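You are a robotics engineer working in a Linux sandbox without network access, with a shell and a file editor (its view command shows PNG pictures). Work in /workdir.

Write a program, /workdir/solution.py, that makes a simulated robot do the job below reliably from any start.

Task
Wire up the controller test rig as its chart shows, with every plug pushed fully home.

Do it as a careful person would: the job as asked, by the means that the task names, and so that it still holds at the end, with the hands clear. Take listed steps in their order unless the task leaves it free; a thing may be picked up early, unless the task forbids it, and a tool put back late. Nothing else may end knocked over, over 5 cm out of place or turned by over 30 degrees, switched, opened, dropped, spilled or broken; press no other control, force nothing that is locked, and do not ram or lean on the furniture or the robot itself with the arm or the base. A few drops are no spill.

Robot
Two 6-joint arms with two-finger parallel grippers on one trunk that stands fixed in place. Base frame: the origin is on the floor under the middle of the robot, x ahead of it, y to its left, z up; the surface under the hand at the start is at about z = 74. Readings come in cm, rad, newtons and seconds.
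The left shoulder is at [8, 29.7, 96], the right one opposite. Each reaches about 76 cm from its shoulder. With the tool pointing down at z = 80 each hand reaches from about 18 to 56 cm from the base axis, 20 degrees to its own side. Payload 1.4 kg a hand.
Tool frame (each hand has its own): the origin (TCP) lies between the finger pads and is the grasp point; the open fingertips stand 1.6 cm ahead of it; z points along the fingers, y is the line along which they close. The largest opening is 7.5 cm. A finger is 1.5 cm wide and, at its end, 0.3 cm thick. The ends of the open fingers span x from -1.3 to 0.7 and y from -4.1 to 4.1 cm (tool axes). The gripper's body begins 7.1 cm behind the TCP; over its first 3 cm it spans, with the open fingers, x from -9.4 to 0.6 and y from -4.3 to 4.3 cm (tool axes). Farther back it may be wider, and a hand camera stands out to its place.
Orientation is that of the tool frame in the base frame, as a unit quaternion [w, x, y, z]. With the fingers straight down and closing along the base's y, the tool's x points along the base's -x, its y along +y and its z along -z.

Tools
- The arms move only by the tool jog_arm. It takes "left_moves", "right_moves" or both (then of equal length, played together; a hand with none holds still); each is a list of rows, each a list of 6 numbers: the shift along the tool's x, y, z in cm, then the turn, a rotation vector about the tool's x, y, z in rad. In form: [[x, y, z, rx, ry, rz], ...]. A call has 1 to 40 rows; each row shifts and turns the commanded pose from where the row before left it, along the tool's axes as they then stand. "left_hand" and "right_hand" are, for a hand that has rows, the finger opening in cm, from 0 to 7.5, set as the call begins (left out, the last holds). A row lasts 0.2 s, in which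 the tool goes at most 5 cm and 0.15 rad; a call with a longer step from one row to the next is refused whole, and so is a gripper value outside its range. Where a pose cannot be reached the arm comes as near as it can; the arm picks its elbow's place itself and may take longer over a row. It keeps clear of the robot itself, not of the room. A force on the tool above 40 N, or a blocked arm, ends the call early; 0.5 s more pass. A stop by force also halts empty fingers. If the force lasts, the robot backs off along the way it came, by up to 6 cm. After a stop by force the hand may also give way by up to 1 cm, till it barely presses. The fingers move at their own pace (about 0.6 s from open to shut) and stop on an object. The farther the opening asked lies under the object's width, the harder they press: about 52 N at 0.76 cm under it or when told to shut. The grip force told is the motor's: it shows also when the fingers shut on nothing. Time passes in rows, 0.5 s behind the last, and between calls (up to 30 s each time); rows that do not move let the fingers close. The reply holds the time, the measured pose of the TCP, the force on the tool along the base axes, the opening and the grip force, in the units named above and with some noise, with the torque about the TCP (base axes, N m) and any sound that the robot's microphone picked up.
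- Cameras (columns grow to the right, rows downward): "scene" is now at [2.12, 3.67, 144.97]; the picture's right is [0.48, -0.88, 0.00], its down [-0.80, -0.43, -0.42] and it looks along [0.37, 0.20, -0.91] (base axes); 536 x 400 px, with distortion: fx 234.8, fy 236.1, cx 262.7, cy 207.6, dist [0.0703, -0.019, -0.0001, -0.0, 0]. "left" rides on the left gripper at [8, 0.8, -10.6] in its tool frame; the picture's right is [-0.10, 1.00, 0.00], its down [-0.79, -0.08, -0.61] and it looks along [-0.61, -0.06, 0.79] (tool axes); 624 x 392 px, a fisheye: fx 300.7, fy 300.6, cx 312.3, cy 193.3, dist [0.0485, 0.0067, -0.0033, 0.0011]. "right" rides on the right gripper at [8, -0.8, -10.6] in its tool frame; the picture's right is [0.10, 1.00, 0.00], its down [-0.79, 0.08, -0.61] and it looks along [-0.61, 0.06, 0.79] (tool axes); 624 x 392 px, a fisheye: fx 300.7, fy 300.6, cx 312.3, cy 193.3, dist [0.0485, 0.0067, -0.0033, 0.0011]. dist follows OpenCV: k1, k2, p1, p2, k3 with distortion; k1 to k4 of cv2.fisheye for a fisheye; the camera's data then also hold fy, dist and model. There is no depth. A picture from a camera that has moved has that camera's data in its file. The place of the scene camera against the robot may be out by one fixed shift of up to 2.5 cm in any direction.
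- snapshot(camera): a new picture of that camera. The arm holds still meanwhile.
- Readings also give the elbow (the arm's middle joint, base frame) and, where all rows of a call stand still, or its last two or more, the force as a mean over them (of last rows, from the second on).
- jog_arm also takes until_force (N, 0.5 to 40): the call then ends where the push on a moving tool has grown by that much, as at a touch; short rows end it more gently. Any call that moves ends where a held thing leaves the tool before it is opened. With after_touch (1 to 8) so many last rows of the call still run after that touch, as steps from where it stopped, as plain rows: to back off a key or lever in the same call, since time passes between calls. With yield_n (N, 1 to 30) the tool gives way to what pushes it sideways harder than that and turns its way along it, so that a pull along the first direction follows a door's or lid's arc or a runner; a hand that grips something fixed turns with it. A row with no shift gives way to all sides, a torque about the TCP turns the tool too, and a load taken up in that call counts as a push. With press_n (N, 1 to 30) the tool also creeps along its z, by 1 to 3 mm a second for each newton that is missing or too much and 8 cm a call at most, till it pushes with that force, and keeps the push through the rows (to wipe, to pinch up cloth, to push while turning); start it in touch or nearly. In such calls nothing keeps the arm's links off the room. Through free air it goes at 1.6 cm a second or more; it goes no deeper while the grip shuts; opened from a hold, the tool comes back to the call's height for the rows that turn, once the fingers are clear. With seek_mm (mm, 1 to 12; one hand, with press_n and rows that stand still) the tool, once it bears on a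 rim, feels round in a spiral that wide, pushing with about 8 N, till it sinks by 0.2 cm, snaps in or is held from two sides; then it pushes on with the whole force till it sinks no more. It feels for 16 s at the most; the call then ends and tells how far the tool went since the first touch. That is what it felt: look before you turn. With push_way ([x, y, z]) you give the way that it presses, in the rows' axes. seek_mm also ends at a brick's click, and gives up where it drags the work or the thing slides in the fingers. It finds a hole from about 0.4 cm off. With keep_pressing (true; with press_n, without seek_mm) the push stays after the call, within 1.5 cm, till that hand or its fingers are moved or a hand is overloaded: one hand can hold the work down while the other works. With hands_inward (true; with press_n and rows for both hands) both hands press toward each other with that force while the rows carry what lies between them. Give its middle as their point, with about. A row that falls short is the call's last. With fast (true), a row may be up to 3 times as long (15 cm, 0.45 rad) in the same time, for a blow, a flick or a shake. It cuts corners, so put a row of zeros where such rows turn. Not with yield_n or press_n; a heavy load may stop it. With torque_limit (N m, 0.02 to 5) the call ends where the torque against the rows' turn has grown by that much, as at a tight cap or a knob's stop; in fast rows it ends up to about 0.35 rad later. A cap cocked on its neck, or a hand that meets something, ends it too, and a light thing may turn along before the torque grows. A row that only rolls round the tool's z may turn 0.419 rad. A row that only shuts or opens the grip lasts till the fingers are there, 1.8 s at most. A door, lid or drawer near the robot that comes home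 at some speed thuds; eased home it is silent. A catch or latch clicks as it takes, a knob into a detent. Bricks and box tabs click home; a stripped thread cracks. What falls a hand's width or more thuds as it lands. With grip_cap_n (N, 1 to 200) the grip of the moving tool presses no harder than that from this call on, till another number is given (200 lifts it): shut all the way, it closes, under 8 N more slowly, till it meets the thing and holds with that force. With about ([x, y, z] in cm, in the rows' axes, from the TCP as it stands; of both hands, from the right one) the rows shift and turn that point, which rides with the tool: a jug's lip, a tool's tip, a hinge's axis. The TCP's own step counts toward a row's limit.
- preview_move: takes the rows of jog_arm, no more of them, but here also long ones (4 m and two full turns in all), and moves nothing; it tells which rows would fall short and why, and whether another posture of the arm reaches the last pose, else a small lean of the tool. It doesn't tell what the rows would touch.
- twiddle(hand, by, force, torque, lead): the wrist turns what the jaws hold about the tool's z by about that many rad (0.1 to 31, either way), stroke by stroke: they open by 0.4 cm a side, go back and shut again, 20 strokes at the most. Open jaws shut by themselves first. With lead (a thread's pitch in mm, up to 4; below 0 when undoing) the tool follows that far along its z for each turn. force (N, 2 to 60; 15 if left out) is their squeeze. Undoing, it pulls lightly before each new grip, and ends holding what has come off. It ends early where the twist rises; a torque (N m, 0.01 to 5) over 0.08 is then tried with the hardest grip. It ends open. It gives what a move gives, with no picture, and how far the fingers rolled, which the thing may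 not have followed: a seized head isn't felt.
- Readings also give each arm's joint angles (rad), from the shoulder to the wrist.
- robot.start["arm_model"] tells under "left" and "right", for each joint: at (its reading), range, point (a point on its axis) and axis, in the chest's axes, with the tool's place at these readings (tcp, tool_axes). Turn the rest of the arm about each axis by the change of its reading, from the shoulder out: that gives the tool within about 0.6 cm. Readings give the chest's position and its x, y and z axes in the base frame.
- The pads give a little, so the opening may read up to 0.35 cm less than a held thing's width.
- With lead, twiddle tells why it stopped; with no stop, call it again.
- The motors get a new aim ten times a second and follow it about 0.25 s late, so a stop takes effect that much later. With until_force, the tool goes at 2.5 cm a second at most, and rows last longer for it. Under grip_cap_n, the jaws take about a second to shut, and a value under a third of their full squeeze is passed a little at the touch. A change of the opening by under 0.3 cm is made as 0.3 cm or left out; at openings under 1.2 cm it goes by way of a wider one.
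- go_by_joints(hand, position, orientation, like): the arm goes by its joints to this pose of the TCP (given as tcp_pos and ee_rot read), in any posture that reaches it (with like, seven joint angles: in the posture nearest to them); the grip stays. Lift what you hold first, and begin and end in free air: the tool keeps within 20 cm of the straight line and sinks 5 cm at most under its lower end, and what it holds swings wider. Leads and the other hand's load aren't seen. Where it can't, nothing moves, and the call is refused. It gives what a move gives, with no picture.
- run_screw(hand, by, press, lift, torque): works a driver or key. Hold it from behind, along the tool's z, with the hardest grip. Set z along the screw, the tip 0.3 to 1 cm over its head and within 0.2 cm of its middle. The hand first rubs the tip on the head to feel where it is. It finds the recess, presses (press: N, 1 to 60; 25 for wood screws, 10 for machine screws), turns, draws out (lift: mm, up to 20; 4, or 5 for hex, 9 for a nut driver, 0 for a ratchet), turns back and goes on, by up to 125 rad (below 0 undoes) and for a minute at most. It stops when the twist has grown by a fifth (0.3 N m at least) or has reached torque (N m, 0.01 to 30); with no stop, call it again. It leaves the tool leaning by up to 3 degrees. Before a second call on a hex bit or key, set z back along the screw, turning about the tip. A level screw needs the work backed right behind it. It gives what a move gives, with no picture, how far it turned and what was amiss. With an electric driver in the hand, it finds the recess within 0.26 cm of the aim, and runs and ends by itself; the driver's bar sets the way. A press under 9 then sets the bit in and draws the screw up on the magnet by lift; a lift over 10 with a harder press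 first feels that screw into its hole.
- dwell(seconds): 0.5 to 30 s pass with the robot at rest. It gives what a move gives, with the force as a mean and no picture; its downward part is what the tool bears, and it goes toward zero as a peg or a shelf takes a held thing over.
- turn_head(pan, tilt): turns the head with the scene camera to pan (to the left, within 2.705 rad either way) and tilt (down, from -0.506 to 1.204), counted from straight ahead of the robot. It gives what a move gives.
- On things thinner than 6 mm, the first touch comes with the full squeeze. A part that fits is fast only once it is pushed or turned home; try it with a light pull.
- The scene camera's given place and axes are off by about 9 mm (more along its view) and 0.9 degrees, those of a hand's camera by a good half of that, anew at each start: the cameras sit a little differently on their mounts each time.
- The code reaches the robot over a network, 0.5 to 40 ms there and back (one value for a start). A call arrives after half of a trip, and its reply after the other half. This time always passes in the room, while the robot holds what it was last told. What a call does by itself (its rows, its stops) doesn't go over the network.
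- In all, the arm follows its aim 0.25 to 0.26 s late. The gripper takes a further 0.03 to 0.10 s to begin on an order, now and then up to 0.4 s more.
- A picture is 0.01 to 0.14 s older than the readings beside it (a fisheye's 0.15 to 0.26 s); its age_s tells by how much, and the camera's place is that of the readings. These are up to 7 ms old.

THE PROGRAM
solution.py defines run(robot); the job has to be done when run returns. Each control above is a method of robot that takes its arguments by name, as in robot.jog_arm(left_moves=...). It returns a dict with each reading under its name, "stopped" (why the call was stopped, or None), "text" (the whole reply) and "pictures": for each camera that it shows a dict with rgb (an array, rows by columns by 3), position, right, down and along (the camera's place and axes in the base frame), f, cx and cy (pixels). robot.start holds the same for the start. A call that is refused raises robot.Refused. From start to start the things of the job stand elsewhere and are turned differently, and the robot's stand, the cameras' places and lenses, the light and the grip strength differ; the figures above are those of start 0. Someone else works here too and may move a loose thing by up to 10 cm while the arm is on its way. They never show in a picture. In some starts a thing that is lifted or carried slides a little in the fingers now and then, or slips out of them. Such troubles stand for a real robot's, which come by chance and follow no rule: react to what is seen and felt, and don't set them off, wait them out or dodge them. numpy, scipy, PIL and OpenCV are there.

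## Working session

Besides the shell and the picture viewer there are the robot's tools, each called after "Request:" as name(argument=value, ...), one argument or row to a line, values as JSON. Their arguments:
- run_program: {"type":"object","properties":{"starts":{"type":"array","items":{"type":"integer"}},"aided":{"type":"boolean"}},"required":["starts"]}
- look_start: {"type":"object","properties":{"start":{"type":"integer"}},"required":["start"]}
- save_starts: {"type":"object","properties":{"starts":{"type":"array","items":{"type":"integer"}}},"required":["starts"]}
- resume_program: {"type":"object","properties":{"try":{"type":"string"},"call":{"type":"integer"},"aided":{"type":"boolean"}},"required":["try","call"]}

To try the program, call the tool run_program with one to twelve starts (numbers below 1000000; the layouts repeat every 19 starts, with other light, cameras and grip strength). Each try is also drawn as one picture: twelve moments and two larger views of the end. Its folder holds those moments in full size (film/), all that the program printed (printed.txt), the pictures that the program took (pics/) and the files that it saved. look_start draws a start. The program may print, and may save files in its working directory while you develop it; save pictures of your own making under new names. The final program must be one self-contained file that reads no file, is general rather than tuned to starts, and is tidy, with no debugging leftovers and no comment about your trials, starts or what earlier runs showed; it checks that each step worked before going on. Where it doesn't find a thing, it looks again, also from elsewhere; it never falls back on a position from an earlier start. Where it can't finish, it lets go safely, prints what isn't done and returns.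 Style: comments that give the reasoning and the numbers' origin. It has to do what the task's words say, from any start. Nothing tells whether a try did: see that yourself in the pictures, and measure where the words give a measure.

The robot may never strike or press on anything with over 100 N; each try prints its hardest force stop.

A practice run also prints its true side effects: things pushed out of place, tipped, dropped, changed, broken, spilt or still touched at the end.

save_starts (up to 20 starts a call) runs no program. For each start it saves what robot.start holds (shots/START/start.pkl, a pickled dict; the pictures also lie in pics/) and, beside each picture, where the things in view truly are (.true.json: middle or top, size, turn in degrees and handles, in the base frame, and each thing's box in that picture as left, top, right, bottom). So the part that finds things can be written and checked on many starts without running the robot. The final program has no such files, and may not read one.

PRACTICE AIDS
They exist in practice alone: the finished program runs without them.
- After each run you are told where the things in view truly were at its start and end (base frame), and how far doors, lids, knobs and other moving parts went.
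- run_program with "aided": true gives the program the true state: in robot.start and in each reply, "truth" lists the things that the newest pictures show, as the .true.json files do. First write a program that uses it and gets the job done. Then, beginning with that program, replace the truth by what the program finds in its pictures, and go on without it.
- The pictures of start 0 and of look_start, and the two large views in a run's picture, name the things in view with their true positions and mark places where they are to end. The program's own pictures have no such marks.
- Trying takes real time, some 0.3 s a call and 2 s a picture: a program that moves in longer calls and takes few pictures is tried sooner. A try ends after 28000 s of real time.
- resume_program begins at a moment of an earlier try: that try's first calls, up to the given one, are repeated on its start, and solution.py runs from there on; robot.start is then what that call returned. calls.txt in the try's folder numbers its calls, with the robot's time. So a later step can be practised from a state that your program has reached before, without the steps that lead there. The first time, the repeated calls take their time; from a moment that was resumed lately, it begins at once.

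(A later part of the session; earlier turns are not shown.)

```bash
cd /workdir && cat src/p3_arm.py src/p4_room.py
```

```text
# ---------------------------------------------------------------- the arms

STILL = np.zeros(6)
WALL = 35.3         # the wall beside the dock (rig frame), less 0.4 cm of air


class Chain:
    """An arm's six joints, from the model that the robot gives."""

    JOINTS = [0, 1, 3, 4, 5, 6]     # the third entry is no joint on this arm

    def __init__(self, start, side):
        model = start["arm_model"][side]
        self.at, self.point, self.axis, self.range = (
            np.array(model[key])[self.JOINTS] for key in ("at", "point", "axis", "range"))
        self.chest = pose(start["chest position"], np.array(start["chest axes"]).T)
        self.tool = pose(model["tcp"], Rotation.from_matrix(np.array(model["tool_axes"]).T).as_matrix())

    def joints(self, angles):
        """The tool's pose, a point on each joint's axis and these axes, in the base frame."""
        link, points, axes = self.chest, [], []
        for spin, point, axis in zip(turn(self.axis * (angles - self.at)[:, None]), self.point, self.axis):
            points.append(place(link, point))
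            axes.append(link[:3, :3] @ axis)
            link = link @ pose(point - spin @ point, spin)
        return link @ self.tool, np.array(points), np.array(axes)

    def forward(self, angles):
        """The tool's pose, and its step for a turn of each joint."""
        tool, points, axes = self.joints(angles)
        return tool, np.hstack([np.cross(axes, tool[:3, 3] - points), axes]).T

    def solve(self, goal, angles):
        for _ in range(15):
            tool, slopes = self.forward(angles)
            step = np.linalg.lstsq(slopes, difference(goal, tool), 1e-4)[0]
            angles = angles + np.clip(step, -.4, .4)
            if abs(step).max() < 1e-3:
                break
        return angles

    def allows(self, goal, angles):
        """Whether these angles put the tool at the goal, and are 0.06 rad within their ranges."""
        return (abs(difference(goal, self.forward(angles)[0])).max() < .01
                and np.all(abs(angles - self.range.mean(1)) < np.ptp(self.range, axis=1) / 2 - .06))

    def wrist(self, angles):
        """The middles of the wrist's two motors, which stand out beside the hand when it is turned."""
        _, points, axes = self.joints(angles)
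        return np.array([points[3], points[4] + 4 * axes[4] * np.sign(axes[4] @ (points[4] - points[5]))])


class Trouble(Exception):
    """A step did not work; the job looks at the bench again and goes on from what it sees."""


class Arm:
    """One arm. Its goals are true poses of the tool in the rig frame.

    The motors' readings are out by millimetres and degrees, mostly by a fixed offset
    in each joint. Every picture that shows the rig refines these offsets; what they
    leave unexplained, about 1.5 mm, is taken from the last picture. The tool also
    comes to rest beside its command; that lag is learnt and added to each goal.
    """

    # N cm/rad, from the lag of each joint against its torque. The wrist is 25 times softer.
    STIFFNESS = np.array([400, 400, 400, 15, 15, 15]) * 100.0
    SCATTER = np.diag(np.repeat([.2, .007], 3) ** 2)    # of a located pose about the offsets' one

    def __init__(self, robot, side):
        self.robot, self.side = robot, side
        self.sign = 1 if side == "left" else -1
        self.reply = robot.start
        self.chain = Chain(robot.start, side)
        self.command = self.read()
        self.first_picture = Picture(robot.start["pictures"][side])
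        self.mount = self.given_mount = inverse(self.read()) @ self.first_picture.read
        self.frame = pose()         # base frame to rig frame
        self.offsets = np.zeros(12)     # of the six joints, then of the frame
        self.doubt = np.diag(np.repeat([.02, .08, 2, .01], 3) ** 2)
        self.residue = self.lag = STILL
        self.sounds = ""
        self.mat = (110, 110, 110)

    def reading(self, name):
        return np.array(self.reply[f"{self.side}_{name}"])

    def read(self):
        w, x, y, z = self.reading("ee_rot")
        return pose(self.reading("tcp_pos"), Rotation.from_quat([x, y, z, w]).as_matrix())

    def angles(self):
        return self.reading("joint angles")[Chain.JOINTS]

    def slopes(self, read):
        """The step from a read pose to the true one for each of the offsets."""
        return np.hstack([self.chain.forward(self.chain.solve(read, self.angles()))[1], np.eye(6)])

    def error(self, read):
        return self.slopes(read) @ self.offsets + self.residue

    def learn(self, picture):
        """Take in a located picture, as a Kalman filter does."""
        read = picture.read @ inverse(self.given_mount)
        seen, slopes = difference(picture.pose @ inverse(self.mount), self.frame @ read), self.slopes(read)
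        if picture.marks >= 8:
            gain = self.doubt @ slopes.T @ inverse(slopes @ self.doubt @ slopes.T + self.SCATTER)
            self.offsets = self.offsets + gain @ (seen - slopes @ self.offsets)
            self.doubt = self.doubt - gain @ slopes @ self.doubt
        self.residue = seen - slopes @ self.offsets

    def tool(self):
        return nudged(self.frame @ self.read(), self.error(self.read()))

    def aim(self, goal):
        """The command (base frame) that brings the tool to a goal."""
        read = true = inverse(self.frame) @ goal
        for _ in range(3):
            read = nudged(true, -self.error(read))
        return nudged(read, self.lag)

    def loaded(self, goal, force, point):
        """The command that holds the tool at a goal while it exerts a force at a point (tool frame).

        A command that merely lies ahead of the tool would bend the soft wrist and
        turn the push downward, so each joint is led by its own share of the load.
        """
        angles = self.chain.solve(self.aim(goal), self.angles())
        torques = self.chain.forward(angles)[1].T @ np.r_[force, np.cross(goal[:3, :3] @ point, force)]
        return self.chain.forward(angles + torques / self.STIFFNESS)[0]

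    def rows(self, commands, pace):
        """Rows that lead from the present command through the given ones, pace cm at most each."""
        rows = []
        for start, end in zip([self.command] + commands, commands):
            step = difference(end, start)
            count = int(max(np.linalg.norm(step[:3]) / pace, np.linalg.norm(step[3:]) / .14)) + 1
            for k in range(count):
                axes = nudged(start, step * k / count)[:3, :3]
                rows.append(np.r_[step[:3] @ axes, step[3:] @ axes] / count)
        return rows

    def jog(self, rows, opening=None, **options):
        """Run rows and keep track of the commanded pose; returns why they were stopped."""
        if len(rows) > 40:
            return self.jog(rows[:40], opening, **options) or self.jog(rows[40:], **options)
        options[self.side + "_moves"] = [row.tolist() for row in rows]
        if opening is not None:
            options[self.side + "_hand"] = float(opening)
        self.reply = self.robot.jog_arm(**options)
        self.sounds += str(self.reply.get("heard", ""))
        command = functools.reduce(np.matmul, [pose(row[:3], turn(row[3:])) for row in rows], self.command)
        stopped = self.reply["stopped"] or ("out of reach" if "out of reach" in self.reply["text"] else None)
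        # A call that ends early makes the measured pose the commanded one.
        self.command = self.read() if stopped else command
        log(self, 'jog', len(rows), opening, stopped)  #DBG
        return stopped

    def send(self, commands, pace=4.0, rest=2, **options):
        """Go through commands; the rows of rest let the arm stop before a picture is taken."""
        return self.jog(self.rows(commands, pace) + [STILL] * rest, **options)

    def settling(self, goal, point):
        """Commands that rock the tool less and less about a point of it (tool frame), and end at the goal.

        This works every joint loose from its friction, so the tool comes to rest within
        0.6 mm of its aim; without it, small corrections do nothing and then overshoot.
        """
        command = self.aim(goal)
        centre = place(command, point)
        spins = [turn([0, angle, angle]) for angle in np.repeat([.04, -.028, .018, -.01, .004], 2)]
        return [pose(centre - spin @ centre, spin) @ command for spin in spins] + [command]

    def move(self, *goals, about=None, **options):
        """Go through goals in free air; with about, settle that point exactly on the last."""
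        commands = [self.aim(goal) for goal in goals] + ([] if about is None else self.settling(goals[-1], about))
        stopped = self.send(commands, **options)
        miss = difference(self.command, self.read())
        if stopped or np.linalg.norm(miss[:3]) > 2.5:
            log(self, 'MISS', D(miss), D(self.lag), self.tool()[:3, 3], self.angles())  #DBG
            self.command = self.read()
            raise Trouble(f"the {self.side} arm did not get where it was sent")
        # Friction makes each single lag a millimetre or two unsure, so it is averaged.
        self.lag = self.lag + .6 * (miss - self.lag)

    def allows(self, goal):
        """Whether the joints reach this pose, with the wrist's motors (3 cm in radius) off the wall."""
        command = self.aim(goal)
        angles = self.chain.solve(command, self.angles())
        wrist = place(goal @ inverse(command), self.chain.wrist(angles))
        return self.chain.allows(command, angles) and wrist[:, 1].max() + 3 < WALL

    def perch(self, x, y, lean):
        """A pose high over the mat. The wrist's pitch runs out up there, so it may lie lower and nearer."""
        goals = [pose([x - .3 * k, y + self.sign * k, 20 - .45 * k], hand_axes(lean + .5 * k)) for k in range(16)]
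        return next(filter(self.allows, goals), goals[-1])

    def grip(self, opening):
        self.jog([STILL] * 3, opening)
        return float(self.reading("finger_gap"))

    def reaches(self, *goals):
        """Whether the arm can go through these goals without meeting its limits or the robot."""
        rows = self.rows([self.aim(goal) for goal in goals], 8.0)
        if len(rows) > 40:
            return False
        reply = self.robot.preview_move(**{self.side + "_moves": [row.tolist() for row in rows]})
        log(self, 'preview', reply["text"][:200])  #DBG
        return "fall short" not in reply["text"]

    def snapshot(self):
        reply = self.robot.snapshot(camera=self.side)
        self.sounds += str(reply.get("heard", ""))
        return Picture(reply["pictures"][self.side], self.mat)

    def look(self):
        """A picture, placed in the rig frame by the landmarks if enough of them show."""
        picture = self.snapshot()
        read = picture.read @ inverse(self.given_mount)
        guess = nudged(self.frame @ read, self.error(read)) @ self.mount
        picture.pose = guess.copy()
        slopes = self.slopes(read)
        slack = np.sqrt(np.diag(slopes @ self.doubt @ slopes.T + 3 * self.SCATTER)).reshape(2, 3).max(1)
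        picture.marks = locate(picture, slack)
        # Three or four landmarks may be mistaken ones; they count if they bear the guess out.
        surprise = abs(difference(picture.pose, guess)) / np.repeat(slack, 3)
        log(self, 'look', picture.marks, D(difference(picture.pose @ inverse(self.mount), guess @ inverse(self.mount))), slack * [10, 57])  #DBG
        if picture.marks >= 5 or (picture.marks >= 3 and surprise.max() < 2.5):
            self.learn(picture)
        else:
            picture.pose = guess
        picture.tool = picture.pose @ inverse(self.mount)
        return picture

    def find_rig(self, places):
        """Look for the rig from these places (base frame), then learn how the camera sits."""
        pictures = [self.first_picture]
        for position, lean in places:
            self.send([pose(position, hand_axes(lean))], rest=3, opening=7.5)
            pictures.append(self.snapshot())
            pictures[-1].marks = search_front(pictures[-1])
            if pictures[-1].marks >= 10:
                break
        else:
            return False
        picture = pictures[-1]
        self.frame = pose(picture.pose[:3, 3] - picture.read[:3, 3])
        # Over the light mat the dark fingers show best.
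        for x, lean in ((-17, 3), (-14, -8)):
            self.move(self.perch(x, 16 * self.sign, lean))
            pictures.append(self.snapshot())
        above = self.tool() @ self.mount
        seen = picture.holds(picture.pixels(ABOVE, above))
        self.mat = np.median(pictures[-1].sample(pictures[-1].rgb, ABOVE, above)[seen], axis=0) + 1
        mount, share = find_mount(pictures, self.mount, float(self.reading("finger_gap")))
        log(self, 'mount', share, D(difference(mount, self.mount)), self.frame[:3, 3], self.mat)  #DBG
        if share < .5:
            return False
        self.mount = mount
        self.learn(picture)
        return True


# ---------------------------------------------------------------- room for the hand

LOOKING = 3.0       # the fingers' opening while the hands look at the bench
SUPPLY = np.array([(x, y, z) for x in (0, 10) for y in FRONTS[2][:2] for z in (MAT, FRONTS[2][2])])


def hand_points(opening):
    """Points on the hand's outside in the tool frame: fingers, rail, camera and motor."""
    half = opening / 2
    far_edge = np.array([(-.58, half + .3, 1.6), (-2.66, half + .7, -1), (-4, half + 1, -2.2),
                         (-6.5, half + 1.6, -3.8), (-9.4, half + 2.7, -5.5), (-9.4, 4.3, -9.5)])
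    points = np.vstack([np.linspace(far_edge[:-1], far_edge[1:], 6).reshape(-1, 3),
                        [(.55, half + .3, 1.6), (.6, half + 2.7, -6.5), (.6, 4.3, -9.5),
                         (10.2, 2.3, -12.5), (8.7, 2.3, -14), (-11.5, 3, -15)]])
    return np.vstack([points, points * [1, -1, 1]])


def hand_fits(tool, opening):
    """Whether the hand keeps off the wall, the fronts and what stands 2 cm behind them."""
    x, y, z = place(tool, hand_points(opening)).T
    hits = (y > WALL) | ((x > 2) & (z < 15))
    for left, right, top, _ in FRONTS:
        hits |= (x > -.1) & (y < left + .3) & (y > right - .3) & (z < top + .2)
    return not hits.any()


class Plug:
    """A plug as it was last seen, with the pictures that both hands took of the bench then."""

    def __init__(self, name, where, pictures, socket=None):
        self.name, self.kind, self.pose, self.pictures = name, KINDS[name], where, pictures
        self.socket = socket        # the socket that it hangs in, if it isn't on the mat
        self.goal = socket          # the socket that it is to go into
        self.nearest = min(pictures, key=lambda picture: abs(picture.pose[1, 3] - where[1, 3]))

    def at(self, back):
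        return place(self.pose, [-back, 0, 0])

    def lies_on(self):
        """The colours of the cords that its own crosses on top: in the picture it cuts them in two."""
        pieces = {colour: cv2.connectedComponents((shown > .5).astype(np.uint8))[1]
                  for colour, shown in self.nearest.leads.items()}
        own = pieces[self.kind.colour]
        body = fill_hulls(self.nearest, [place(self.pose, self.kind.parts[0])]) > 0
        piece = np.bincount(own[body & (own > 0)], minlength=1).argmax()
        rim = cv2.dilate(((own == piece) & (own > 0)).astype(np.uint8), np.ones((9, 9))) > 0
        return {colour for colour in COLOURS if (np.bincount(pieces[colour][rim])[1:] > 5).sum() > 1}


class Grip:
    """A way to take a plug: the hand's lean (degrees), and how far behind the shoulder
    the fingers' lowest corner comes down. The hand may be tilted to the right (degrees),
    away from the wall; a reversed hand faces the plug's cord."""

    def __init__(self, kind, lean, back, tilt=0, reverse=False):
        self.lean, self.back, self.tilt, self.reverse = lean, back, tilt, reverse
        self.on_cord = back > 5
        self.width = .42 if self.on_cord else kind.width
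        self.room = 0.0             # free width (cm) beside the plug, where the fingers go
        self.straddles = False      # whether another cord would run between the fingers
        self.shed = 0.0             # how far to draw the plug back from under a cord on its nose

    def measure(self, plug, cords):
        """Note what lies in this grip's way; cords are points in the plug's level frame."""
        along, across, height = cords[:, 0], abs(cords[:, 1]) - self.width / 2, cords[:, 2] - MAT
        # A finger is 1.13 cm wide at its end, and widens at 39 degrees and thickens at 10 from there.
        ahead = (along + self.back) * (-1 if self.reverse else 1)
        rear, front = np.maximum(0, np.tan(np.radians([self.lean, 39 - self.lean])))
        beside = (ahead > -.3 - rear * height) & (ahead < 1.3 + front * height)
        self.room = (across - .2 * height)[beside].min(initial=3.0)
        self.straddles = bool((across[beside] < .1).any())
        nose = along[(across < .1) & (along > -self.back) & (along < plug.kind.tip + .6)]
        self.shed = plug.kind.tip + 1 - nose.min() if len(nose) else 0.0

    def axes(self, yaw):
        return turn([np.radians(self.tilt), 0, 0]) @ hand_axes(self.lean, yaw + np.pi * self.reverse)

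    def opening(self):
        # Each finger needs its 0.3 cm of thickness and some air out of the room beside the plug.
        return self.width + 2 * np.clip(.55 * (self.room - .2), .3, .8)

    def tool(self, plug, above=0.0):
        axes = self.axes(yaw_of(plug.pose))
        corner = plug.at(self.back) + [0, 0, above - plug.kind.height / 2]
        tool = pose(corner - axes @ CORNER, axes)
        # Leant backward, the fingers' other corner is the lower one; tilted, one finger is lower.
        tool[2, 3] += 1.13 * max(0, axes[2, 0]) + abs(axes[2, 1]) * self.opening() / 2
        return tool

    def carried(self, plug, where):
        """The tool's pose, no longer tilted, when it has brought the plug to this pose."""
        return where @ inverse(plug.pose) @ Grip(plug.kind, self.lean, self.back, 0, self.reverse).tool(plug)


def fill_hulls(picture, solids):
    """A mask of the pixels that these convex solids (rig frame) cover, and 2 px round them."""
    mask = np.zeros(picture.grey.shape, np.uint8)
    for solid in solids:
        cv2.fillConvexPoly(mask, cv2.convexHull(picture.pixels(solid).round().astype(np.int32)), 1)
    return cv2.dilate(mask, np.ones((5, 5)))


def cords_near(plug):
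    """Points of the other plugs and cords round a plug, in its level frame.

    Plugged cords hang up to 3 cm over the mat, so one picture would misplace them.
    A point counts where both hands' cameras show the same colour, or can't see it.
    """
    kind = plug.kind
    grid = np.stack(np.meshgrid(np.arange(-8.5, 3, .1), np.arange(-4, 4.05, .1), np.arange(MAT + .2, .3, .35)), -1)
    grid = grid.reshape(len(grid), -1, 3)
    points = place(pose([*plug.pose[:2, 3], 0], heading(yaw_of(plug.pose))), grid)
    own = [place(plug.pose, part) for part in kind.parts + [cone(-kind.length, .3, -8.5, .5)]]
    low = grid[..., 2] < plug.pose[2, 3] + kind.height / 2
    shown, blind = [], []
    for picture in plug.pictures:
        uv = picture.pixels(points).astype(np.float32)
        hand = [place(picture.tool, part) for parts in finger_parts(LOOKING) for part in parts]
        masks = [picture.leads[colour] for colour in COLOURS]
        masks += [fill_hulls(picture, solids) for solids in (own, hand, [SUPPLY])]
        *colours, on_plug, on_hand, on_supply = (cv2.remap(mask, uv, None, cv2.INTER_LINEAR) > .4 for mask in masks)
        colours[COLOURS.index(kind.colour)] &= ~on_plug & (abs(grid[..., 1]) > kind.width / 2 + .6)
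        colours[COLOURS.index("blue")] &= ~on_supply
        shown.append(colours)
        blind.append([on_plug & low & (picture is not plug.nearest) | on_hand | on_supply | ~picture.holds(uv)])
    shown, blind = np.array(shown), np.array(blind)
    taken = ((shown | blind).all(0) & shown.any(0)).any(0)
    # Nothing else can be inside the plug or under it.
    taken &= (abs(grid[..., 1]) > kind.width / 2) | (abs(grid[..., 0] + 2) > 2) | ~low
    return grid[taken & (points[..., 0] < -.3)]
```

```bash
cd /workdir && cat src/p4b_lead.py
```

```text
# ---------------------------------------------------------------- how the leads move
# A lead is stiff enough to turn and drag its other plug, and its cord can cover or hook
# other plugs. To foresee this it is taken as a chain of points (x + iy) on the mat,
# from the left plug's shoulder to the right one's: 3 links of plug, 34 cm of cord, 3 of plug.

LINKS = np.r_[1.3, 1.3, 1.2, np.full(17, 2.0), 1.2, 1.3, 1.3]
RUN = np.r_[0, np.cumsum(LINKS)]
BEFORE = np.tri(24, 23, -1)                                 # the links that lead to each point
RIGID = np.eye(19)[np.clip(np.arange(23) - 2, 0, 18)]       # a plug's links share one angle
KINKS = np.diff(np.eye(19), axis=0)
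BENDING = KINKS.T @ (KINKS / np.r_[1, np.full(16, 2), 1][:, None])
# The cord keeps the U in which it was laid. Its curl and the frictions (per unit of bending
# stiffness) are fitted to how far one plug turns when the other is moved: good to 10 degrees.
CURL = 3.67 * np.clip((np.r_[0, 1:34:2, 34] - 9.75) / 14.5, 0, 1)
LOOSE = np.r_[.0013 * np.clip((RUN[:-3] - 4) / 4, 0, 1), .0072, .0006, .0072]
FAST = np.r_[np.zeros(20), np.ones(4)]
# Takes a chain to points 1 cm apart, so that their index tells how far along the lead they are.
EVEN = np.array([np.interp(np.linspace(0, RUN[-1], 43), RUN, unit) for unit in np.eye(24)])


def flat(point):
    return complex(*point[:2])


def seat(socket):
    return pose([0, SOCKETS[socket][0], 0])


def bent(chain, shoulder, yaw, firmness, anchors, friction):
    """The chain that bends least and rubs least on its way from the anchors.

    Its first plug is held at shoulder, and turned to yaw by a spring of that firmness.
    """
    angles = np.unwrap(np.angle(-np.diff(chain)))[2:-2]
    for k in range(5):
        steps = -LINKS * np.exp(1j * RIGID @ angles)
        miss, slopes = shoulder + BEFORE @ steps - anchors, (BEFORE * 1j * steps) @ RIGID
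        # Dry friction is met as springs that are the softer, the farther a point slides.
        weight = friction / (np.hypot(abs(miss), .02) if k else .3)
        normal = BENDING + (slopes.conj().T @ (slopes * weight[:, None])).real
        pull = BENDING @ (angles - CURL) + (slopes.conj().T @ (weight * miss)).real
        normal[0, 0] += firmness
        pull[0] += firmness * (angles[0] - yaw)
        angles = angles - np.clip(np.linalg.solve(normal, pull), -.5, .5)
    return shoulder - BEFORE @ (LINKS * np.exp(1j * RIGID @ angles))


def chain_between(left, right):
    """How a lead lies whose plugs have these poses."""
    chain = -BEFORE @ (LINKS * np.exp(1j * (yaw_of(left) + RIGID @ CURL)))
    anchors = flat(right[:3, 3]) + (RUN - RUN[-1]) * np.exp(1j * yaw_of(right))
    for hold in (.002, .02, 1):
        chain = bent(chain, flat(left[:3, 3]), yaw_of(left), 1e4, anchors, hold * FAST)
    return chain


def ramp(value, none, full):
    return np.clip((value - none) / (full - none), 0, 1)


def covered(kind, line, cord):
    """The cost of a cord near the plug that a line begins with.

    10 stands for a grip that is spoilt, where one more pick costs 4. A finger needs
    about 1.2 cm beside the plug, and a cord lies up to 1.5 cm off its line.
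    """
    return 10 * ramp(abs(line[1:4, None] - cord).min() - kind.width / 2, 2.9, .8) ** 2


class Lead:
    """A lead as it lies now or would lie later.

    ends holds the plug at its left and at its right end, or None once that is home.
    """

    def __init__(self, chain, ends):
        self.chain, self.ends = chain, ends
        self.line = chain @ EVEN

    def insertions(self):
        return [Move(self, end) for end in (0, 1) if self.ends[end]]


class Move:
    """One end of a lead is taken to its socket, or laid down at a spot (x + iy)."""

    def __init__(self, lead, end, spot=None):
        self.lead, self.plug, self.parks = lead, lead.ends[end], spot is not None
        # The right end is worked out as the left one of the mirrored lead.
        mirror = np.conj if end else np.asarray
        chains = [mirror(lead.chain[::-1] if end else lead.chain)]
        start, yaw = chains[0][0], np.angle(chains[0][0] - chains[0][1])
        goal = mirror(spot if self.parks else flat(seat(self.plug.goal)[:3, 3]))
        before = goal if self.parks else goal - 3.5
        way = [(start + share * (before - start), (1 - share) * yaw) for share in (.25, .5, .75, 1)] + [(goal, 0)]
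        # A plug that is laid down keeps a quarter of the turn that is forced on it.
        firmness = .03 if self.parks else 1e4
        for step in way:
            chains.append(bent(chains[-1], *step, firmness, chains[-1], LOOSE + FAST * (not lead.ends[1 - end])))
        self.sweep = mirror(chains) @ EVEN
        last = mirror(chains[-1])
        self.goal = pose([last[0].real, last[0].imag, 0], heading(np.angle(last[0] - last[1])))
        self.after = Lead(last[::-1] if end else last,
                          [None if plug is self.plug and not self.parks else plug for plug in lead.ends])
        # A lead whose ends come too near or pass each other makes a loop.
        self.looping = 15 * ramp(abs(self.sweep[1:, :10, None] - self.sweep[1:, None, -10:]).min(), 2.6, 1)
        # The hand can't lean over a plug that lies crosswise or close before the fronts.
        self.awkward = 4 * ramp(abs(yaw), .7, 1.1) + 4 * ramp(start.real, -3.5, -2)
        self.awkward += covered(self.plug.kind, self.sweep[0], self.sweep[0, 14:])
        self.against = functools.cache(self.against)

    def against(self, other):
        """What the move does to another lead, and how much that lead is in the way of its grip."""
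        harm = 0.0
        for plug, line in zip(other.ends, (other.line, other.line[::-1])):
            if plug:
                near = ramp(abs(self.sweep[..., None] - line[:16]), 1.7, .7)
                # The first 7 cm are carried over the other plug; the rest would shove or hook it.
                harm += 4 * near[1:, 7:, :4].max()
                # A cord that lies across the lifted part takes its own plug along.
                lifted = near[0] * np.outer(ramp(np.arange(43), 15, 6), ramp(np.arange(16), 16, 6))
                harm += (1 if plug.kind.colour in self.plug.lies_on else 8) * lifted.max()
        return np.array([harm, covered(self.plug.kind, self.sweep[0], other.line)])

    def among(self, leads):
        """The harm that the move does among these leads, and the cost of its grip."""
        return sum(self.against(lead) for lead in leads if lead is not self.lead) + [self.looping, self.awkward]

    def sequel(self, leads):
        """What it then costs to put all the waiting plugs in, in the best order."""
        return least_cost(tuple(self.after if lead is self.lead else lead for lead in leads))


@functools.lru_cache(maxsize=5000)
def least_cost(leads):
    return min((move.among(leads).sum() + move.sequel(leads) for lead in leads for move in lead.insertions), default=0)
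```

```bash
cd /workdir && head -c 29000 src/p5_job.py
```

```text
# ---------------------------------------------------------------- handling one plug

class Errand:
    """One arm takes one plug, and pushes it into a socket or lays it down elsewhere."""

    def __init__(self, arm, move, grip):
        self.arm, self.plug, self.grip, self.kind = arm, move.plug, grip, move.plug.kind
        self.parks, self.goal = move.parks, move.goal
        if grip.reverse:
            # The wrist can't swing a reversed plug all the way round in one go.
            self.goal = pose(move.goal[:3, 3] - [1.5, 0, 0], heading(np.copysign(1.6, yaw_of(move.plug.pose))))
        self.held = None            # the plug's pose in the tool frame
        self.picture = None         # the last picture of it there

    def way_in(self):
        """Down to the plug. The hand comes in from the front, since the robot's stand overhangs the mat."""
        over = self.grip.tool(self.plug, 5.0)
        over[0, 3] = max(over[0, 3], min(over[0, 3] + 4, -11))
        high = nudged(over, [min(0, -7 - over[0, 3]), 0, 6, 0, 0, 0])
        return high, over, self.grip.tool(self.plug, 1.7), self.grip.tool(self.plug)

    def confirm(self):
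        """From above the plug: is it still where it was seen? Someone may have moved it."""
        picture = self.arm.look()
        if not self.plug.socket:
            where, share = fit_lying(picture, self.kind, self.plug.pose, (12, 8, 5, 3, 2, 1.5))
            log(self.arm, 'confirm', picture.marks, round(share, 2), D(difference(where, self.plug.pose)))  #DBG
            if share > .5 and np.linalg.norm(where[:3, 3] - self.plug.pose[:3, 3]) > (.3 if picture.marks >= 5 else 1):
                self.plug.pose = where
        self.refit(picture)

    def refit(self, picture):
        if self.plug.socket:
            where, share = fit_plugged(picture, self.kind, self.plug.socket)
        else:
            where, share = fit_near(picture, self.kind, self.plug.pose, (.7, .3, .01, .03, .3),
                                    self.arm.reading("finger_gap"), (12, 8, 5, 3, 2, 1.5))
        log(self.arm, 'refit', picture.marks, round(share, 2), D(difference(where, self.plug.pose)))  #DBG
        if share > .4 and abs(where[2, 3] - self.plug.pose[2, 3]) < .6:
            self.plug.pose = where
        # A plug that is taken by its cord lies half hidden, and behind the fingers.
        elif not self.grip.on_cord:
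            raise Trouble("the plug is no longer where it was seen")

    def off_aim(self, above):
        """How far the fingers are from their place: along the plug, across it and upward."""
        corners = [place(tool, CORNER) for tool in (self.arm.tool(), self.grip.tool(self.plug, above))]
        return (corners[0] - corners[1]) @ heading(yaw_of(self.plug.pose))

    def take(self):
        arm, width = self.arm, self.grip.width
        arm.move(*self.way_in()[:2], opening=self.grip.opening())
        self.confirm()
        play = (self.grip.opening() - width) / 2
        for above in (1.7, .8):
            for _ in range(4):
                arm.move(self.grip.tool(self.plug, above), pace=2.0, about=CORNER)
                self.refit(arm.look())
                along, across, _ = self.off_aim(above)
                log(arm, 'hover', above, self.off_aim(above))  #DBG
                if abs(across) < .35 * play and abs(along) < .15 * (1 + above):
                    break
        self.touch_down()
        gap = arm.grip(0)
        log(arm, 'gap', gap, width)  #DBG
        # The pads give by about 0.1 cm; a cord caught beside the plug would add 0.4.
        if not -.3 < gap - width < .12:
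            raise Trouble("the fingers did not shut on the plug alone")
        # The jaws have centred the plug and lined it up; its place along them has stayed.
        picture = arm.look()
        held = inverse(picture.tool) @ self.plug.pose
        middle = place(held, [-self.grip.back, 0, 0]) * [1, 0, 1]
        along, across = held[:3, 0] * [1, 0, 1], np.array([0, np.sign(held[1, 1]), 0])
        along /= np.linalg.norm(along)
        self.held = pose(middle + self.grip.back * along, np.c_[along, across, np.cross(along, across)])
        self.watch(picture)
        log(arm, 'held', place(inverse(self.held), CORNER))  #DBG

    def touch_down(self):
        """The plugs are 1 cm high, so the fingertips have to come within 2 mm of the mat."""
        arm = self.arm
        for _ in range(3):
            drop = np.clip(self.off_aim(0)[2] - .08, 0, 1.3)
            arm.send([nudged(arm.command, [0, 0, -drop, 0, 0, 0])], pace=.3)
            self.refit(arm.look())
            log(arm, 'down', self.off_aim(0), arm.reading('ft_force'))  #DBG
            # On the way down the joints' friction reads as up to 7 N. More is the mat, which
            # gives 5 N for each mm, and fingers that press on it would jam as they shut.
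            pressing = arm.reading("ft_force")[2]
            if pressing > 9:
                arm.send([nudged(arm.command, [0, 0, (pressing - 3) / 50, 0, 0, 0])])
            if pressing > 9 or self.off_aim(0)[2] < .18:
                break

    def watch(self, picture=None):
        """See how the plug sits in the fingers now; returns its pose in the rig frame."""
        kind = self.kind
        if self.arm.reading("finger_gap") < max(.1, self.grip.width - .45):
            self.held = None
            raise Trouble("the plug slipped out of the fingers")
        picture = self.picture = picture or self.arm.look()
        u, v = picture.pixels((picture.tool @ self.held)[:3, 3]).astype(int)
        # Against the blue supply, a blue plug has no outline.
        unseen = kind.colour == "blue" and fill_hulls(picture, [SUPPLY])[v - 10:v + 10, u - 15:u + 15].any()
        if unseen or self.grip.on_cord:
            return picture.tool @ self.held

        def fit(held, reaches):
            # The jaws fix it sideways, but it can slide and pivot between them.
            return fit_near(picture, kind, picture.tool @ held, (.04, .2, .005, .1, .01), kind.width + .1, reaches)

        where, share = fit(self.held, (5, 3, 2, 1.5))
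        if share < .6:
            guesses = [nudged(pose(axes=turn([0, pitch, 0])) @ self.held, [shift, 0, 0, 0, 0, 0])
                       for pitch in (-.25, 0, .25) for shift in (-.5, 0, .5)]
            moved, better = max((fit(guess, (8, 5, 3, 2, 1.5)) for guess in guesses), key=lambda fit: fit[1])
            if better > max(.7, share + .15):
                where, share = moved, better
        if share < .3:
            raise Trouble("the plug can't be made out in the fingers")
        self.held = inverse(picture.tool) @ where
        log(self.arm, 'watch', picture.marks, round(share, 2), 'sh', where[:3, 3], 'rot', D(difference(where, pose()))[3:], 'c', place(inverse(self.held), CORNER))  #DBG
        return where

    def snagged(self, socket):
        """Whether another lead's cord rides on the plug; the fingers would pinch it against the device."""
        kind = self.kind
        x, y, z = np.meshgrid(np.linspace(-kind.length, kind.tip, 12), np.linspace(-.4, .4, 8) * kind.width,
                              kind.height / 2 + np.array([.15, .4]))
        points = place(self.picture.tool @ self.held, np.stack([x, y, z], -1).reshape(8, -1, 3))
        # The supply's own front is blue.
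        others = set(COLOURS) - {kind.colour, "blue" if socket == "12 V" else None}
        log(self.arm, 'snag', max((self.picture.sample(self.picture.leads[colour], points) > .6).mean() for colour in others))  #DBG
        return any((self.picture.sample(self.picture.leads[colour], points) > .6).mean() > .12 for colour in others)

    def holding(self, where):
        """The tool's pose that puts the plug at this pose."""
        return where @ inverse(self.held)

    def lift(self, height):
        """Raise the plug to a height, and forward from under the stand's edge."""
        start = self.arm.tool()
        rise = height - (start @ self.held)[2, 3]
        drawn = nudged(start, np.r_[-self.grip.shed * self.plug.pose[:2, 0], .2, 0, 0, 0])
        if self.grip.shed and self.arm.reaches(drawn):
            self.arm.move(nudged(start, [0, 0, .3, 0, 0, 0]), drawn, pace=1.0, rest=0)
            start = drawn
        ahead = np.clip(-11 - start[0, 3], 0, 4)
        self.arm.move(nudged(start, [0, 0, 1.5, 0, 0, 0]), nudged(start, [ahead, 0, rise, 0, 0, 0]), pace=1.5)
        self.watch()

    def before(self, socket, gap, height=0.0):
        """The tool's pose that holds the plug's tip this far before a socket."""
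        return self.holding(pose([-gap - self.kind.tip, SOCKETS[socket][0], height]))

    def tip(self):
        return place(self.held, [self.kind.tip, 0, 0])

    def tip_offset(self, where, socket):
        return place(where, [self.kind.tip, 0, 0]) - [0, SOCKETS[socket][0], 0]

    def insert(self, socket, height):
        """Carry the plug to its socket at this height and push it home."""
        arm = self.arm
        if not self.plug.socket:
            self.lift(height)
            self.check_grip(socket)
            arm.move(self.before(socket, 2.5, height), pace=2.5)
            self.watch()
        # The tip's height is seen least well, so the later tries aim higher and lower.
        for rise in (0, 0, .12, -.12):
            self.check_grip(socket)
            arm.move(self.before(socket, 1.3, rise), pace=1.0, about=self.tip())
            self.watch()
            if self.snagged(socket):
                raise Trouble("another cord has caught on the plug")
            for _ in range(3):
                arm.move(self.before(socket, .5, rise), pace=1.0, about=self.tip())
                if np.linalg.norm(self.tip_offset(self.watch(), socket)[1:] - [0, rise]) < .12:
                    break
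            if self.push(socket, rise):
                return
        raise Trouble(f"the plug did not go home in {socket}")

    def check_grip(self, socket):
        seated = self.before(socket, -self.kind.tip)
        # Leant by over 52 degrees, the hand would put its camera on the mat.
        if not hand_fits(seated, self.kind.width) or -seated[2, 2] < np.cos(np.radians(52)):
            raise Trouble("with this grip the hand would meet the rig")

    def push(self, socket, rise):
        """Push with a growing force till the plug snaps home; returns whether it did."""
        arm, y = self.arm, SOCKETS[socket][0]
        before = len(arm.sounds)
        arm.send(arm.settling(self.before(socket, .2, rise), self.tip()) + [arm.aim(self.before(socket, -.2, rise))])
        where = self.watch()
        trim = np.array([0, 0, rise])
        for force, sway in PUSHES:
            offset = self.tip_offset(where, socket) - [0, 0, rise]
            if force < 4 and offset[0] > .35:
                continue
            # The rim may have turned the plug in the fingers.
            self.check_grip(socket)
            # On the device's face the tip sticks till the soft wrist is bent well toward the mouth.
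            trim = np.array([0, 0, rise]) - (offset[0] < .3) * np.clip(1.5 * offset * [0, 1, 1], -.4, .4)
            shoulder = [where[0, 3] + .1, y, 0] + trim
            circle = [[0, 1.5 * sway * np.sin(a), sway * np.cos(a)] for a in np.arange(8) * np.pi / 4]
            # Beyond 22 N the wrist would count as blocked; a push that dips a little eases it.
            load = np.array([force, 0, -1.4 * max(0, force - 22)])
            stopped = arm.send([arm.loaded(self.holding(pose(shoulder + step)), load, self.held[:3, 3])
                                for step in np.array(circle + [[0, 0, 0]])], pace=.6)
            where = self.watch()
            heard = arm.sounds[before:]
            log(arm, 'push', force, heard, self.tip_offset(where, socket), 'trim', trim, arm.reading('ft_force'), stopped)  #DBG
            # On the face, a tip seems up to 0.2 cm deep; in the mouth it is deeper by 12 N.
            if "snap" in heard or stopped or (force >= 12 and where[0, 3] + self.kind.tip < .2 + (force > 12) / 10):
                break
        # A little of the push stays, so that easing off doesn't pull the plug out again.
        rest = self.holding(pose([where[0, 3], y, 0] + trim))
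        arm.send([arm.loaded(rest, np.array([1.5, 0, 0]), self.held[:3, 3])], pace=1.5)
        heard = arm.sounds[before:]
        log(arm, 'RESULT', socket, heard, force, where[:3, 3] - [0, y, 0], arm.reading('ft_force'))  #DBG
        return heard.rfind("snap") > heard.rfind("pop")

    def lay(self, where, height):
        """Carry the plug at this height to over where, and set it down with the hand leant as it took it."""
        arm = self.arm
        tool = pose(axes=hand_axes(self.grip.lean, yaw_of(where) + np.pi * self.grip.reverse))
        lowest = min(place(tool @ self.held, self.kind.parts[0])[:, 2].min(),
                     place(tool, [CORNER, CORNER * [-1, 1, 1]])[:, 2].min())
        tool[:3, 3] = np.r_[where[:2, 3] - (tool @ self.held)[:2, 3], MAT - lowest]
        arm.move(nudged(tool, [0, 0, max(.6, height - MAT - self.kind.height / 2), 0, 0, 0]), pace=2.5)
        arm.look()
        arm.move(nudged(tool, [0, 0, .8, 0, 0, 0]), pace=1.5)
        drop = arm.look().tool[2, 3] - tool[2, 3] - .15
        arm.send([nudged(arm.command, [0, 0, -drop, 0, 0, 0])], pace=.3)

    def let_go(self):
        """Open, and rise clear of the plug and the devices."""
        arm = self.arm
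        opening = max(arm.reading("finger_gap"), self.grip.width)
        if arm.reading("grip_force") > 5:
            opening = arm.grip(min(7.5, opening + 1.2))
        self.held = None
        here = arm.tool()
        if here[2, 3] < 6:
            raised = nudged(here, [-.2, 0, 1.6, 0, 0, 0])
            arm.send([arm.aim(raised)], pace=.8, rest=0)
            # A stiff cord can turn a plug that is let go, and wedge it between the fingers.
            arm.grip(max([opening] + [wide for wide in (4, 5) if hand_fits(raised, wide)]))
            x, z = here[[0, 2], 3]
            ahead = np.clip(-11 - x, -.3, 4)
            arm.send([arm.aim(nudged(here, step)) for step in
                      ([ahead, 0, max(2, 3 - z), 0, 0, 0], [np.clip(x + ahead, -11, -7) - x, 0, 9 - z, 0, 0, 0])],
                     pace=2.0, rest=0)


# Force (N) and the radius (cm) of a small circling that helps the tip into the mouth.
PUSHES = [(2.5, .25), (3, .4), (7, .2), (12, .15), (16, .15), (19, .2), (22, .2), (25, .25), (28, .25)]


# ---------------------------------------------------------------- the job

WIRING = {"HEADSET": "audio", "AUDIO": "audio", "DATA": "slim", "PAD 2": "wide",
          "POWER": "barrel", "12 V": "barrel", "VIDEO": "video", "IN": "video"}
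# Where the hands look from: x, y (to each hand's side) and lean. The second view shows the sockets.
VIEWS = [(-16.5, 16, 3), (-9, 14, 3), (-17, 23, -10), (-12, 12, -12)]


class Job:
    def __init__(self, robot):
        self.robot = robot
        self.arms = [Arm(robot, "left"), Arm(robot, "right")]
        self.wiring = WIRING
        self.home = set()
        self.setbacks = []          # (kind, place, grip) of each try that failed
        self.laid_aside = []        # the socket of each plug that was laid elsewhere
        self.pictures = []

    def open_sockets(self, name):
        return sorted((s for s in self.wiring if self.wiring[s] == name and s not in self.home),
                      key=lambda s: SOCKETS[s][0])

    def look_round(self, view):
        x, y, lean = view
        # The arm that worked last goes first, to make way.
        for arm in sorted(self.arms, key=lambda arm: arm.tool()[2, 3]):
            with contextlib.suppress(Trouble):
                arm.move(arm.perch(x, y * arm.sign, lean), opening=LOOKING)
        return [picture for picture in (arm.look() for arm in self.arms) if picture.marks >= 5]

    def check_sockets(self, pictures):
        """Renew which plugs are home; returns those that hang in their socket only part way."""
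        loose = []
        for socket, name in self.wiring.items():
            fits = [(*fit_plugged(p, KINDS[name], socket), p) for p in pictures]
            where, share, _ = max(fits, key=lambda fit: fit[1] - .01 * abs(fit[2].pose[1, 3] - fit[0][1, 3]))
            log(self.arms[0], 'check', socket, round(share, 2), where[:3, 3] - [0, SOCKETS[socket][0], 0])  #DBG
            # A plug that has not snapped in stands 0.3 cm or more proud.
            if share > .55 and where[0, 3] > -.2:
                self.home.add(socket)
            elif share > .55:
                self.home.discard(socket)
                loose.append(Plug(name, where, pictures, socket))
            elif share < .3:
                self.home.discard(socket)
        return loose

    def survey(self, thorough):
        """The plugs that are not home yet, looked for from more places until none is missing.

        A thorough survey goes on at least to the view that shows the sockets.
        """
        found, loose = [], []
        self.pictures = []
        for view in VIEWS:
            pictures = self.look_round(view)
            self.pictures += pictures
            if view is VIEWS[1] and pictures:
                loose = self.check_sockets(pictures)
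            for picture in pictures:
                for colour in COLOURS:
                    found += [(share - .006 * abs(where[1, 3] - picture.pose[1, 3]), Plug(name, where, pictures))
                              for share, name, where in find_plugs(picture, colour) if where[0, 3] < -.5]
            plugs = list(loose)
            for _, plug in sorted(found, key=lambda fit: -fit[0]):
                wanted = len(self.open_sockets(plug.name)) - sum(other.name == plug.name for other in plugs)
                if wanted > 0 and all(axis_gap(plug.pose, other.pose) > .8 for other in plugs):
                    plugs.append(plug)
            if len(plugs) + len(self.home) == len(self.wiring) and (view is not VIEWS[0] or plugs and not thorough):
                break
        log(self.arms[0], 'SURVEY', VIEWS.index(view), [p.marks for p in self.pictures], ' '.join('%s(%.1f,%.1f,%+.0f)' % (p.name, *p.pose[:2, 3], np.degrees(yaw_of(p.pose))) for p in plugs))  #DBG
        return plugs

    def leads(self, plugs):
        """Give each plug its socket, and model the leads. Two like ends are not crossed."""
        for name in KINDS:
            alike = sorted((p for p in plugs if p.name == name and not p.socket), key=lambda p: p.pose[1, 3])
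            free = [s for s in self.open_sockets(name) if s not in (p.socket for p in plugs)]
            if len(alike) < len(free):
                free.sort(key=lambda s: min([abs(SOCKETS[s][0] - p.pose[1, 3]) for p in alike], default=0))
            for plug, socket in zip(alike, free):
                plug.goal = socket
        leads = []
        for colour in COLOURS:
            sockets = [s for s in SOCKETS if s in self.wiring and KINDS[self.wiring[s]].colour == colour]
            ends = [next((plug for plug in plugs if plug.goal == s), None) for s in sockets]
            leads.append(Lead(chain_between(*(plug.pose if plug else seat(s) for plug, s in zip(ends, sockets))), ends))
        return tuple(leads)

    def grips(self, plug):
        """The ways to take a plug, as (cost, grip, whether it can go into its socket so)."""
        kind, cords = plug.kind, cords_near(plug)
        grips = [Grip(kind, lean, back) for lean in (40, 36, 32) for back in (1.9, 2.2, 1.6)]
        if not plug.socket:
            grips += [Grip(kind, lean, back) for lean in (22, 8, -15) for back in (1.9, 1.3, 2.6, .7, 5.3, 7)]
            grips += [Grip(kind, lean, .9, reverse=True) for lean in (22, 8, -15)]
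            grips += [Grip(kind, lean, 1.9, tilt) for lean in (40, 22, 8) for tilt in (7, 14) if plug.pose[1, 3] > 22]
        for grip in grips:
            grip.measure(plug, cords)
            tool = grip.tool(plug)
            turned = abs(np.arctan2(-tool[0, 1], tool[1, 1]))
            if not hand_fits(tool, grip.opening()) or turned > (1.1 if grip.lean > 30 else 1.9):
                continue
            cost = min(15, 12 * np.exp(.8 - 4 * grip.room)) + .6 * abs(grip.back - 1.9) + 4 * grip.straddles
            cost += (grip.tilt / 8) ** 2
            cost += sum(1 + 4 * (abs(grip.back - other.back) < .4 and abs(grip.lean - other.lean) < 10)
                        for name, spot, other in self.setbacks
                        if name == plug.name and np.linalg.norm(spot - plug.pose[:3, 3]) < 2)
            if not plug.socket:
                yield cost + abs(grip.lean - 22) / 25 + grip.reverse, grip, False
            # 0.25 cm of margin for the grip landing nearer to the shoulder than planned.
            seated = nudged(grip.carried(plug, seat(plug.goal)), [.25, 0, 0, 0, 0, 0])
            if grip.lean > 30 and hand_fits(seated, kind.width + 1.2):
                yield cost + (40 - grip.lean) / 10 + 10 * grip.straddles + 2 * (grip.shed > 0), grip, True

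    def choose(self, plugs):
        """The best next errand and its move: a plug goes into its socket, or is laid elsewhere first."""
        leads = self.leads(plugs)
        grips = {plug: list(self.grips(plug)) for plug in plugs}

        def options(move, risk):
            risk += move.among(leads)[0] + move.sequel(leads)
            return [(risk + cost, move, grip) for cost, grip, fits in grips[move.plug] if fits != move.parks]

        direct = [option for lead in leads for move in lead.insertions for option in options(move, 0)]
        log(self.arms[0], 'order', ' '.join('%s:%.1f+%.1f+%.1f%s' % (m.plug.goal, *m.among(leads), m.sequel(leads), ''.join(c[0] for c in m.plug.lies_on)) for lead in leads for m in lead.insertions))  #DBG
        choice = self.first_in_reach([option for option in direct if option[0] < 4])
        if choice is None:
            aside = [option for lead in leads for end, plug in enumerate(lead.ends) if plug and not plug.socket
                     for risk, move in self.parkings(lead, end, leads)
                     for option in options(move, risk + 4 + 3 * self.laid_aside.count(plug.goal))]
            choice = self.first_in_reach(direct + aside)
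        draw_top(self, plugs, leads, choice)  #DBG
        return choice

    def first_in_reach(self, options):
        """The cheapest of these (cost, move, grip) that an arm can do."""
        trials = []
        for cost, move, grip in options:
            for arm in self.arms:
                # Across the robot's middle an arm stretches, and its wrist runs out of travel.
                across = arm.sign * (arm.frame[1, 3] - (move.plug.pose[1, 3] + move.goal[1, 3]) / 2)
                trials.append((cost + .3 * max(0, across), Errand(arm, move, grip), move))
        for cost, errand, move in sorted(trials, key=lambda trial: trial[0]):
            arm, way = errand.arm, errand.way_in()
            if all(map(arm.allows, (*way, errand.grip.carried(errand.plug, errand.goal)))):
                self.make_way(arm)
                if arm.reaches(*way):
                    log(arm, 'CHOSEN', move.plug.name, move.plug.goal, 'cost %.1f room %.2f %s shed %.1f' % (cost, errand.grip.room, errand.grip.straddles, errand.grip.shed), errand.grip.lean, errand.grip.back, errand.grip.tilt, errand.grip.reverse, np.r_[move.goal[:2, 3], np.degrees(yaw_of(move.goal))] if move.parks else '')  #DBG
                    return errand, move
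        return None

    def parkings(self, lead, end, leads):
        """The best few ways to lay a plug elsewhere, clear of all cords now and later: (cost, move)."""
        plug = lead.ends[end]
        taken = np.zeros(TOP_X.shape, bool)
        for picture in self.pictures[:2]:
            near = abs(TOP_Y - picture.pose[1, 3]) < 20
            for colour in set(COLOURS) - {plug.kind.colour}:
                taken |= near & (picture.sample(picture.leads[colour], ABOVE) > .5)
        free = cv2.distanceTransform((~taken).astype(np.uint8), cv2.DIST_L2, 3) / TOP_RES
        lane, here = SOCKETS[plug.goal][0], flat(plug.pose[:3, 3])
        later = [other.line for other in self.leads([])]
        ranked = []
        for y in np.arange(max(-30, min(lane, here.imag) - 6), min(27, max(lane, here.imag) + 6), .8):
            for x in (-5, -8, -11):
                move = Move(lead, end, complex(x, y))
                line = move.sweep[-1]
                clear = free[(-line[:5].real * TOP_RES).astype(int), ((40 - line[:5].imag) * TOP_RES).astype(int)].min()
                cost = 4 * max(0, plug.kind.width / 2 + 1.6 - clear) + .05 * (abs(y - lane) + abs(line[0] - here))
                cords = [covered(plug.kind, line, cord) for other, cord in zip(leads, later) if other is not lead]
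                ranked.append((cost + move.among(leads)[0] + .6 * sum(cords), cost, move))
        return [entry[1:] for entry in sorted(ranked, key=lambda entry: entry[0])[:8]]

    def make_way(self, arm):
        """Send the other arm to its own side."""
        other = self.arms[self.arms[0] is arm]
        goal = other.perch(-14, 26 if other.side == "left" else -40, 8)
        if np.linalg.norm(difference(goal, other.tool())[:3]) > 3:
            other.send([other.aim(goal)], rest=0)

    def carry_height(self, start, end):
        """As low as may be, so that a plug that slips has little way to fall; but over plugged cords."""
        low, high = min(start, end) - 2, max(start, end) + 2
        return 1.7 if any(low < SOCKETS[socket][0] < high for socket in self.home) else 0.0

    def do(self, errand, move):
        """Carry out an errand; returns whether all went as planned."""
        arm, plug = errand.arm, errand.plug
        setback = (plug.name, plug.pose[:3, 3], errand.grip)
        height = self.carry_height(plug.pose[1, 3], move.goal[1, 3])
        arm.sounds = ""
        try:
            errand.take()
            if move.parks:
                self.laid_aside.append(plug.goal)
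                errand.lift(height)
                errand.lay(errand.goal, height)
            else:
                errand.insert(plug.goal, height)
                self.home.add(plug.goal)
        except Trouble as trouble:
            print(f"{plug.kind.colour} lead: {trouble}")
            log(arm, 'TROUBLE', trouble)  #DBG
            self.setbacks.append(setback)
            if errand.held is not None:
                where = arm.tool() @ errand.held
                with contextlib.suppress(Trouble):
                    errand.lay(pose([min(where[0, 3], -6), where[1, 3], 0], heading(yaw_of(where))), where[2, 3])
        errand.let_go()
        # A plug that is pulled out of its socket pops.
        return "pop" not in arm.sounds and not any(entry is setback for entry in self.setbacks)

    def run(self):
        for arm in self.arms:
            # Leant forward, a hand's camera sees the whole bench past its fingers.
            arm.send([pose([32, 28 * arm.sign, 97], hand_axes(20))], rest=0)
        for arm in self.arms:
            places = [([34, y, 93], 35) for y in ((22, 30, 12) if arm.side == "left" else (-6, 2, -16))]
            if not arm.find_rig(places):
                print("Not done: the test rig was not found.")
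                return
            self.make_way(self.arms[self.arms[0] is arm])
        thorough = False
        for _ in range(30):
            choice = self.choose(self.survey(thorough))
            if len(self.home) == len(self.wiring) or (thorough and choice is None):
                break
            thorough = choice is None or not self.do(*choice)
        missing = [socket for socket in self.wiring if socket not in self.home]
        print("Not done: no plug is home in " + ", ".join(missing) if missing else "All plugs are home.")


def run(robot):
    Job(robot).run()
```

```bash
cd /workdir && tail -c +29001 src/p5_job.py
```

```text
(no output)
```

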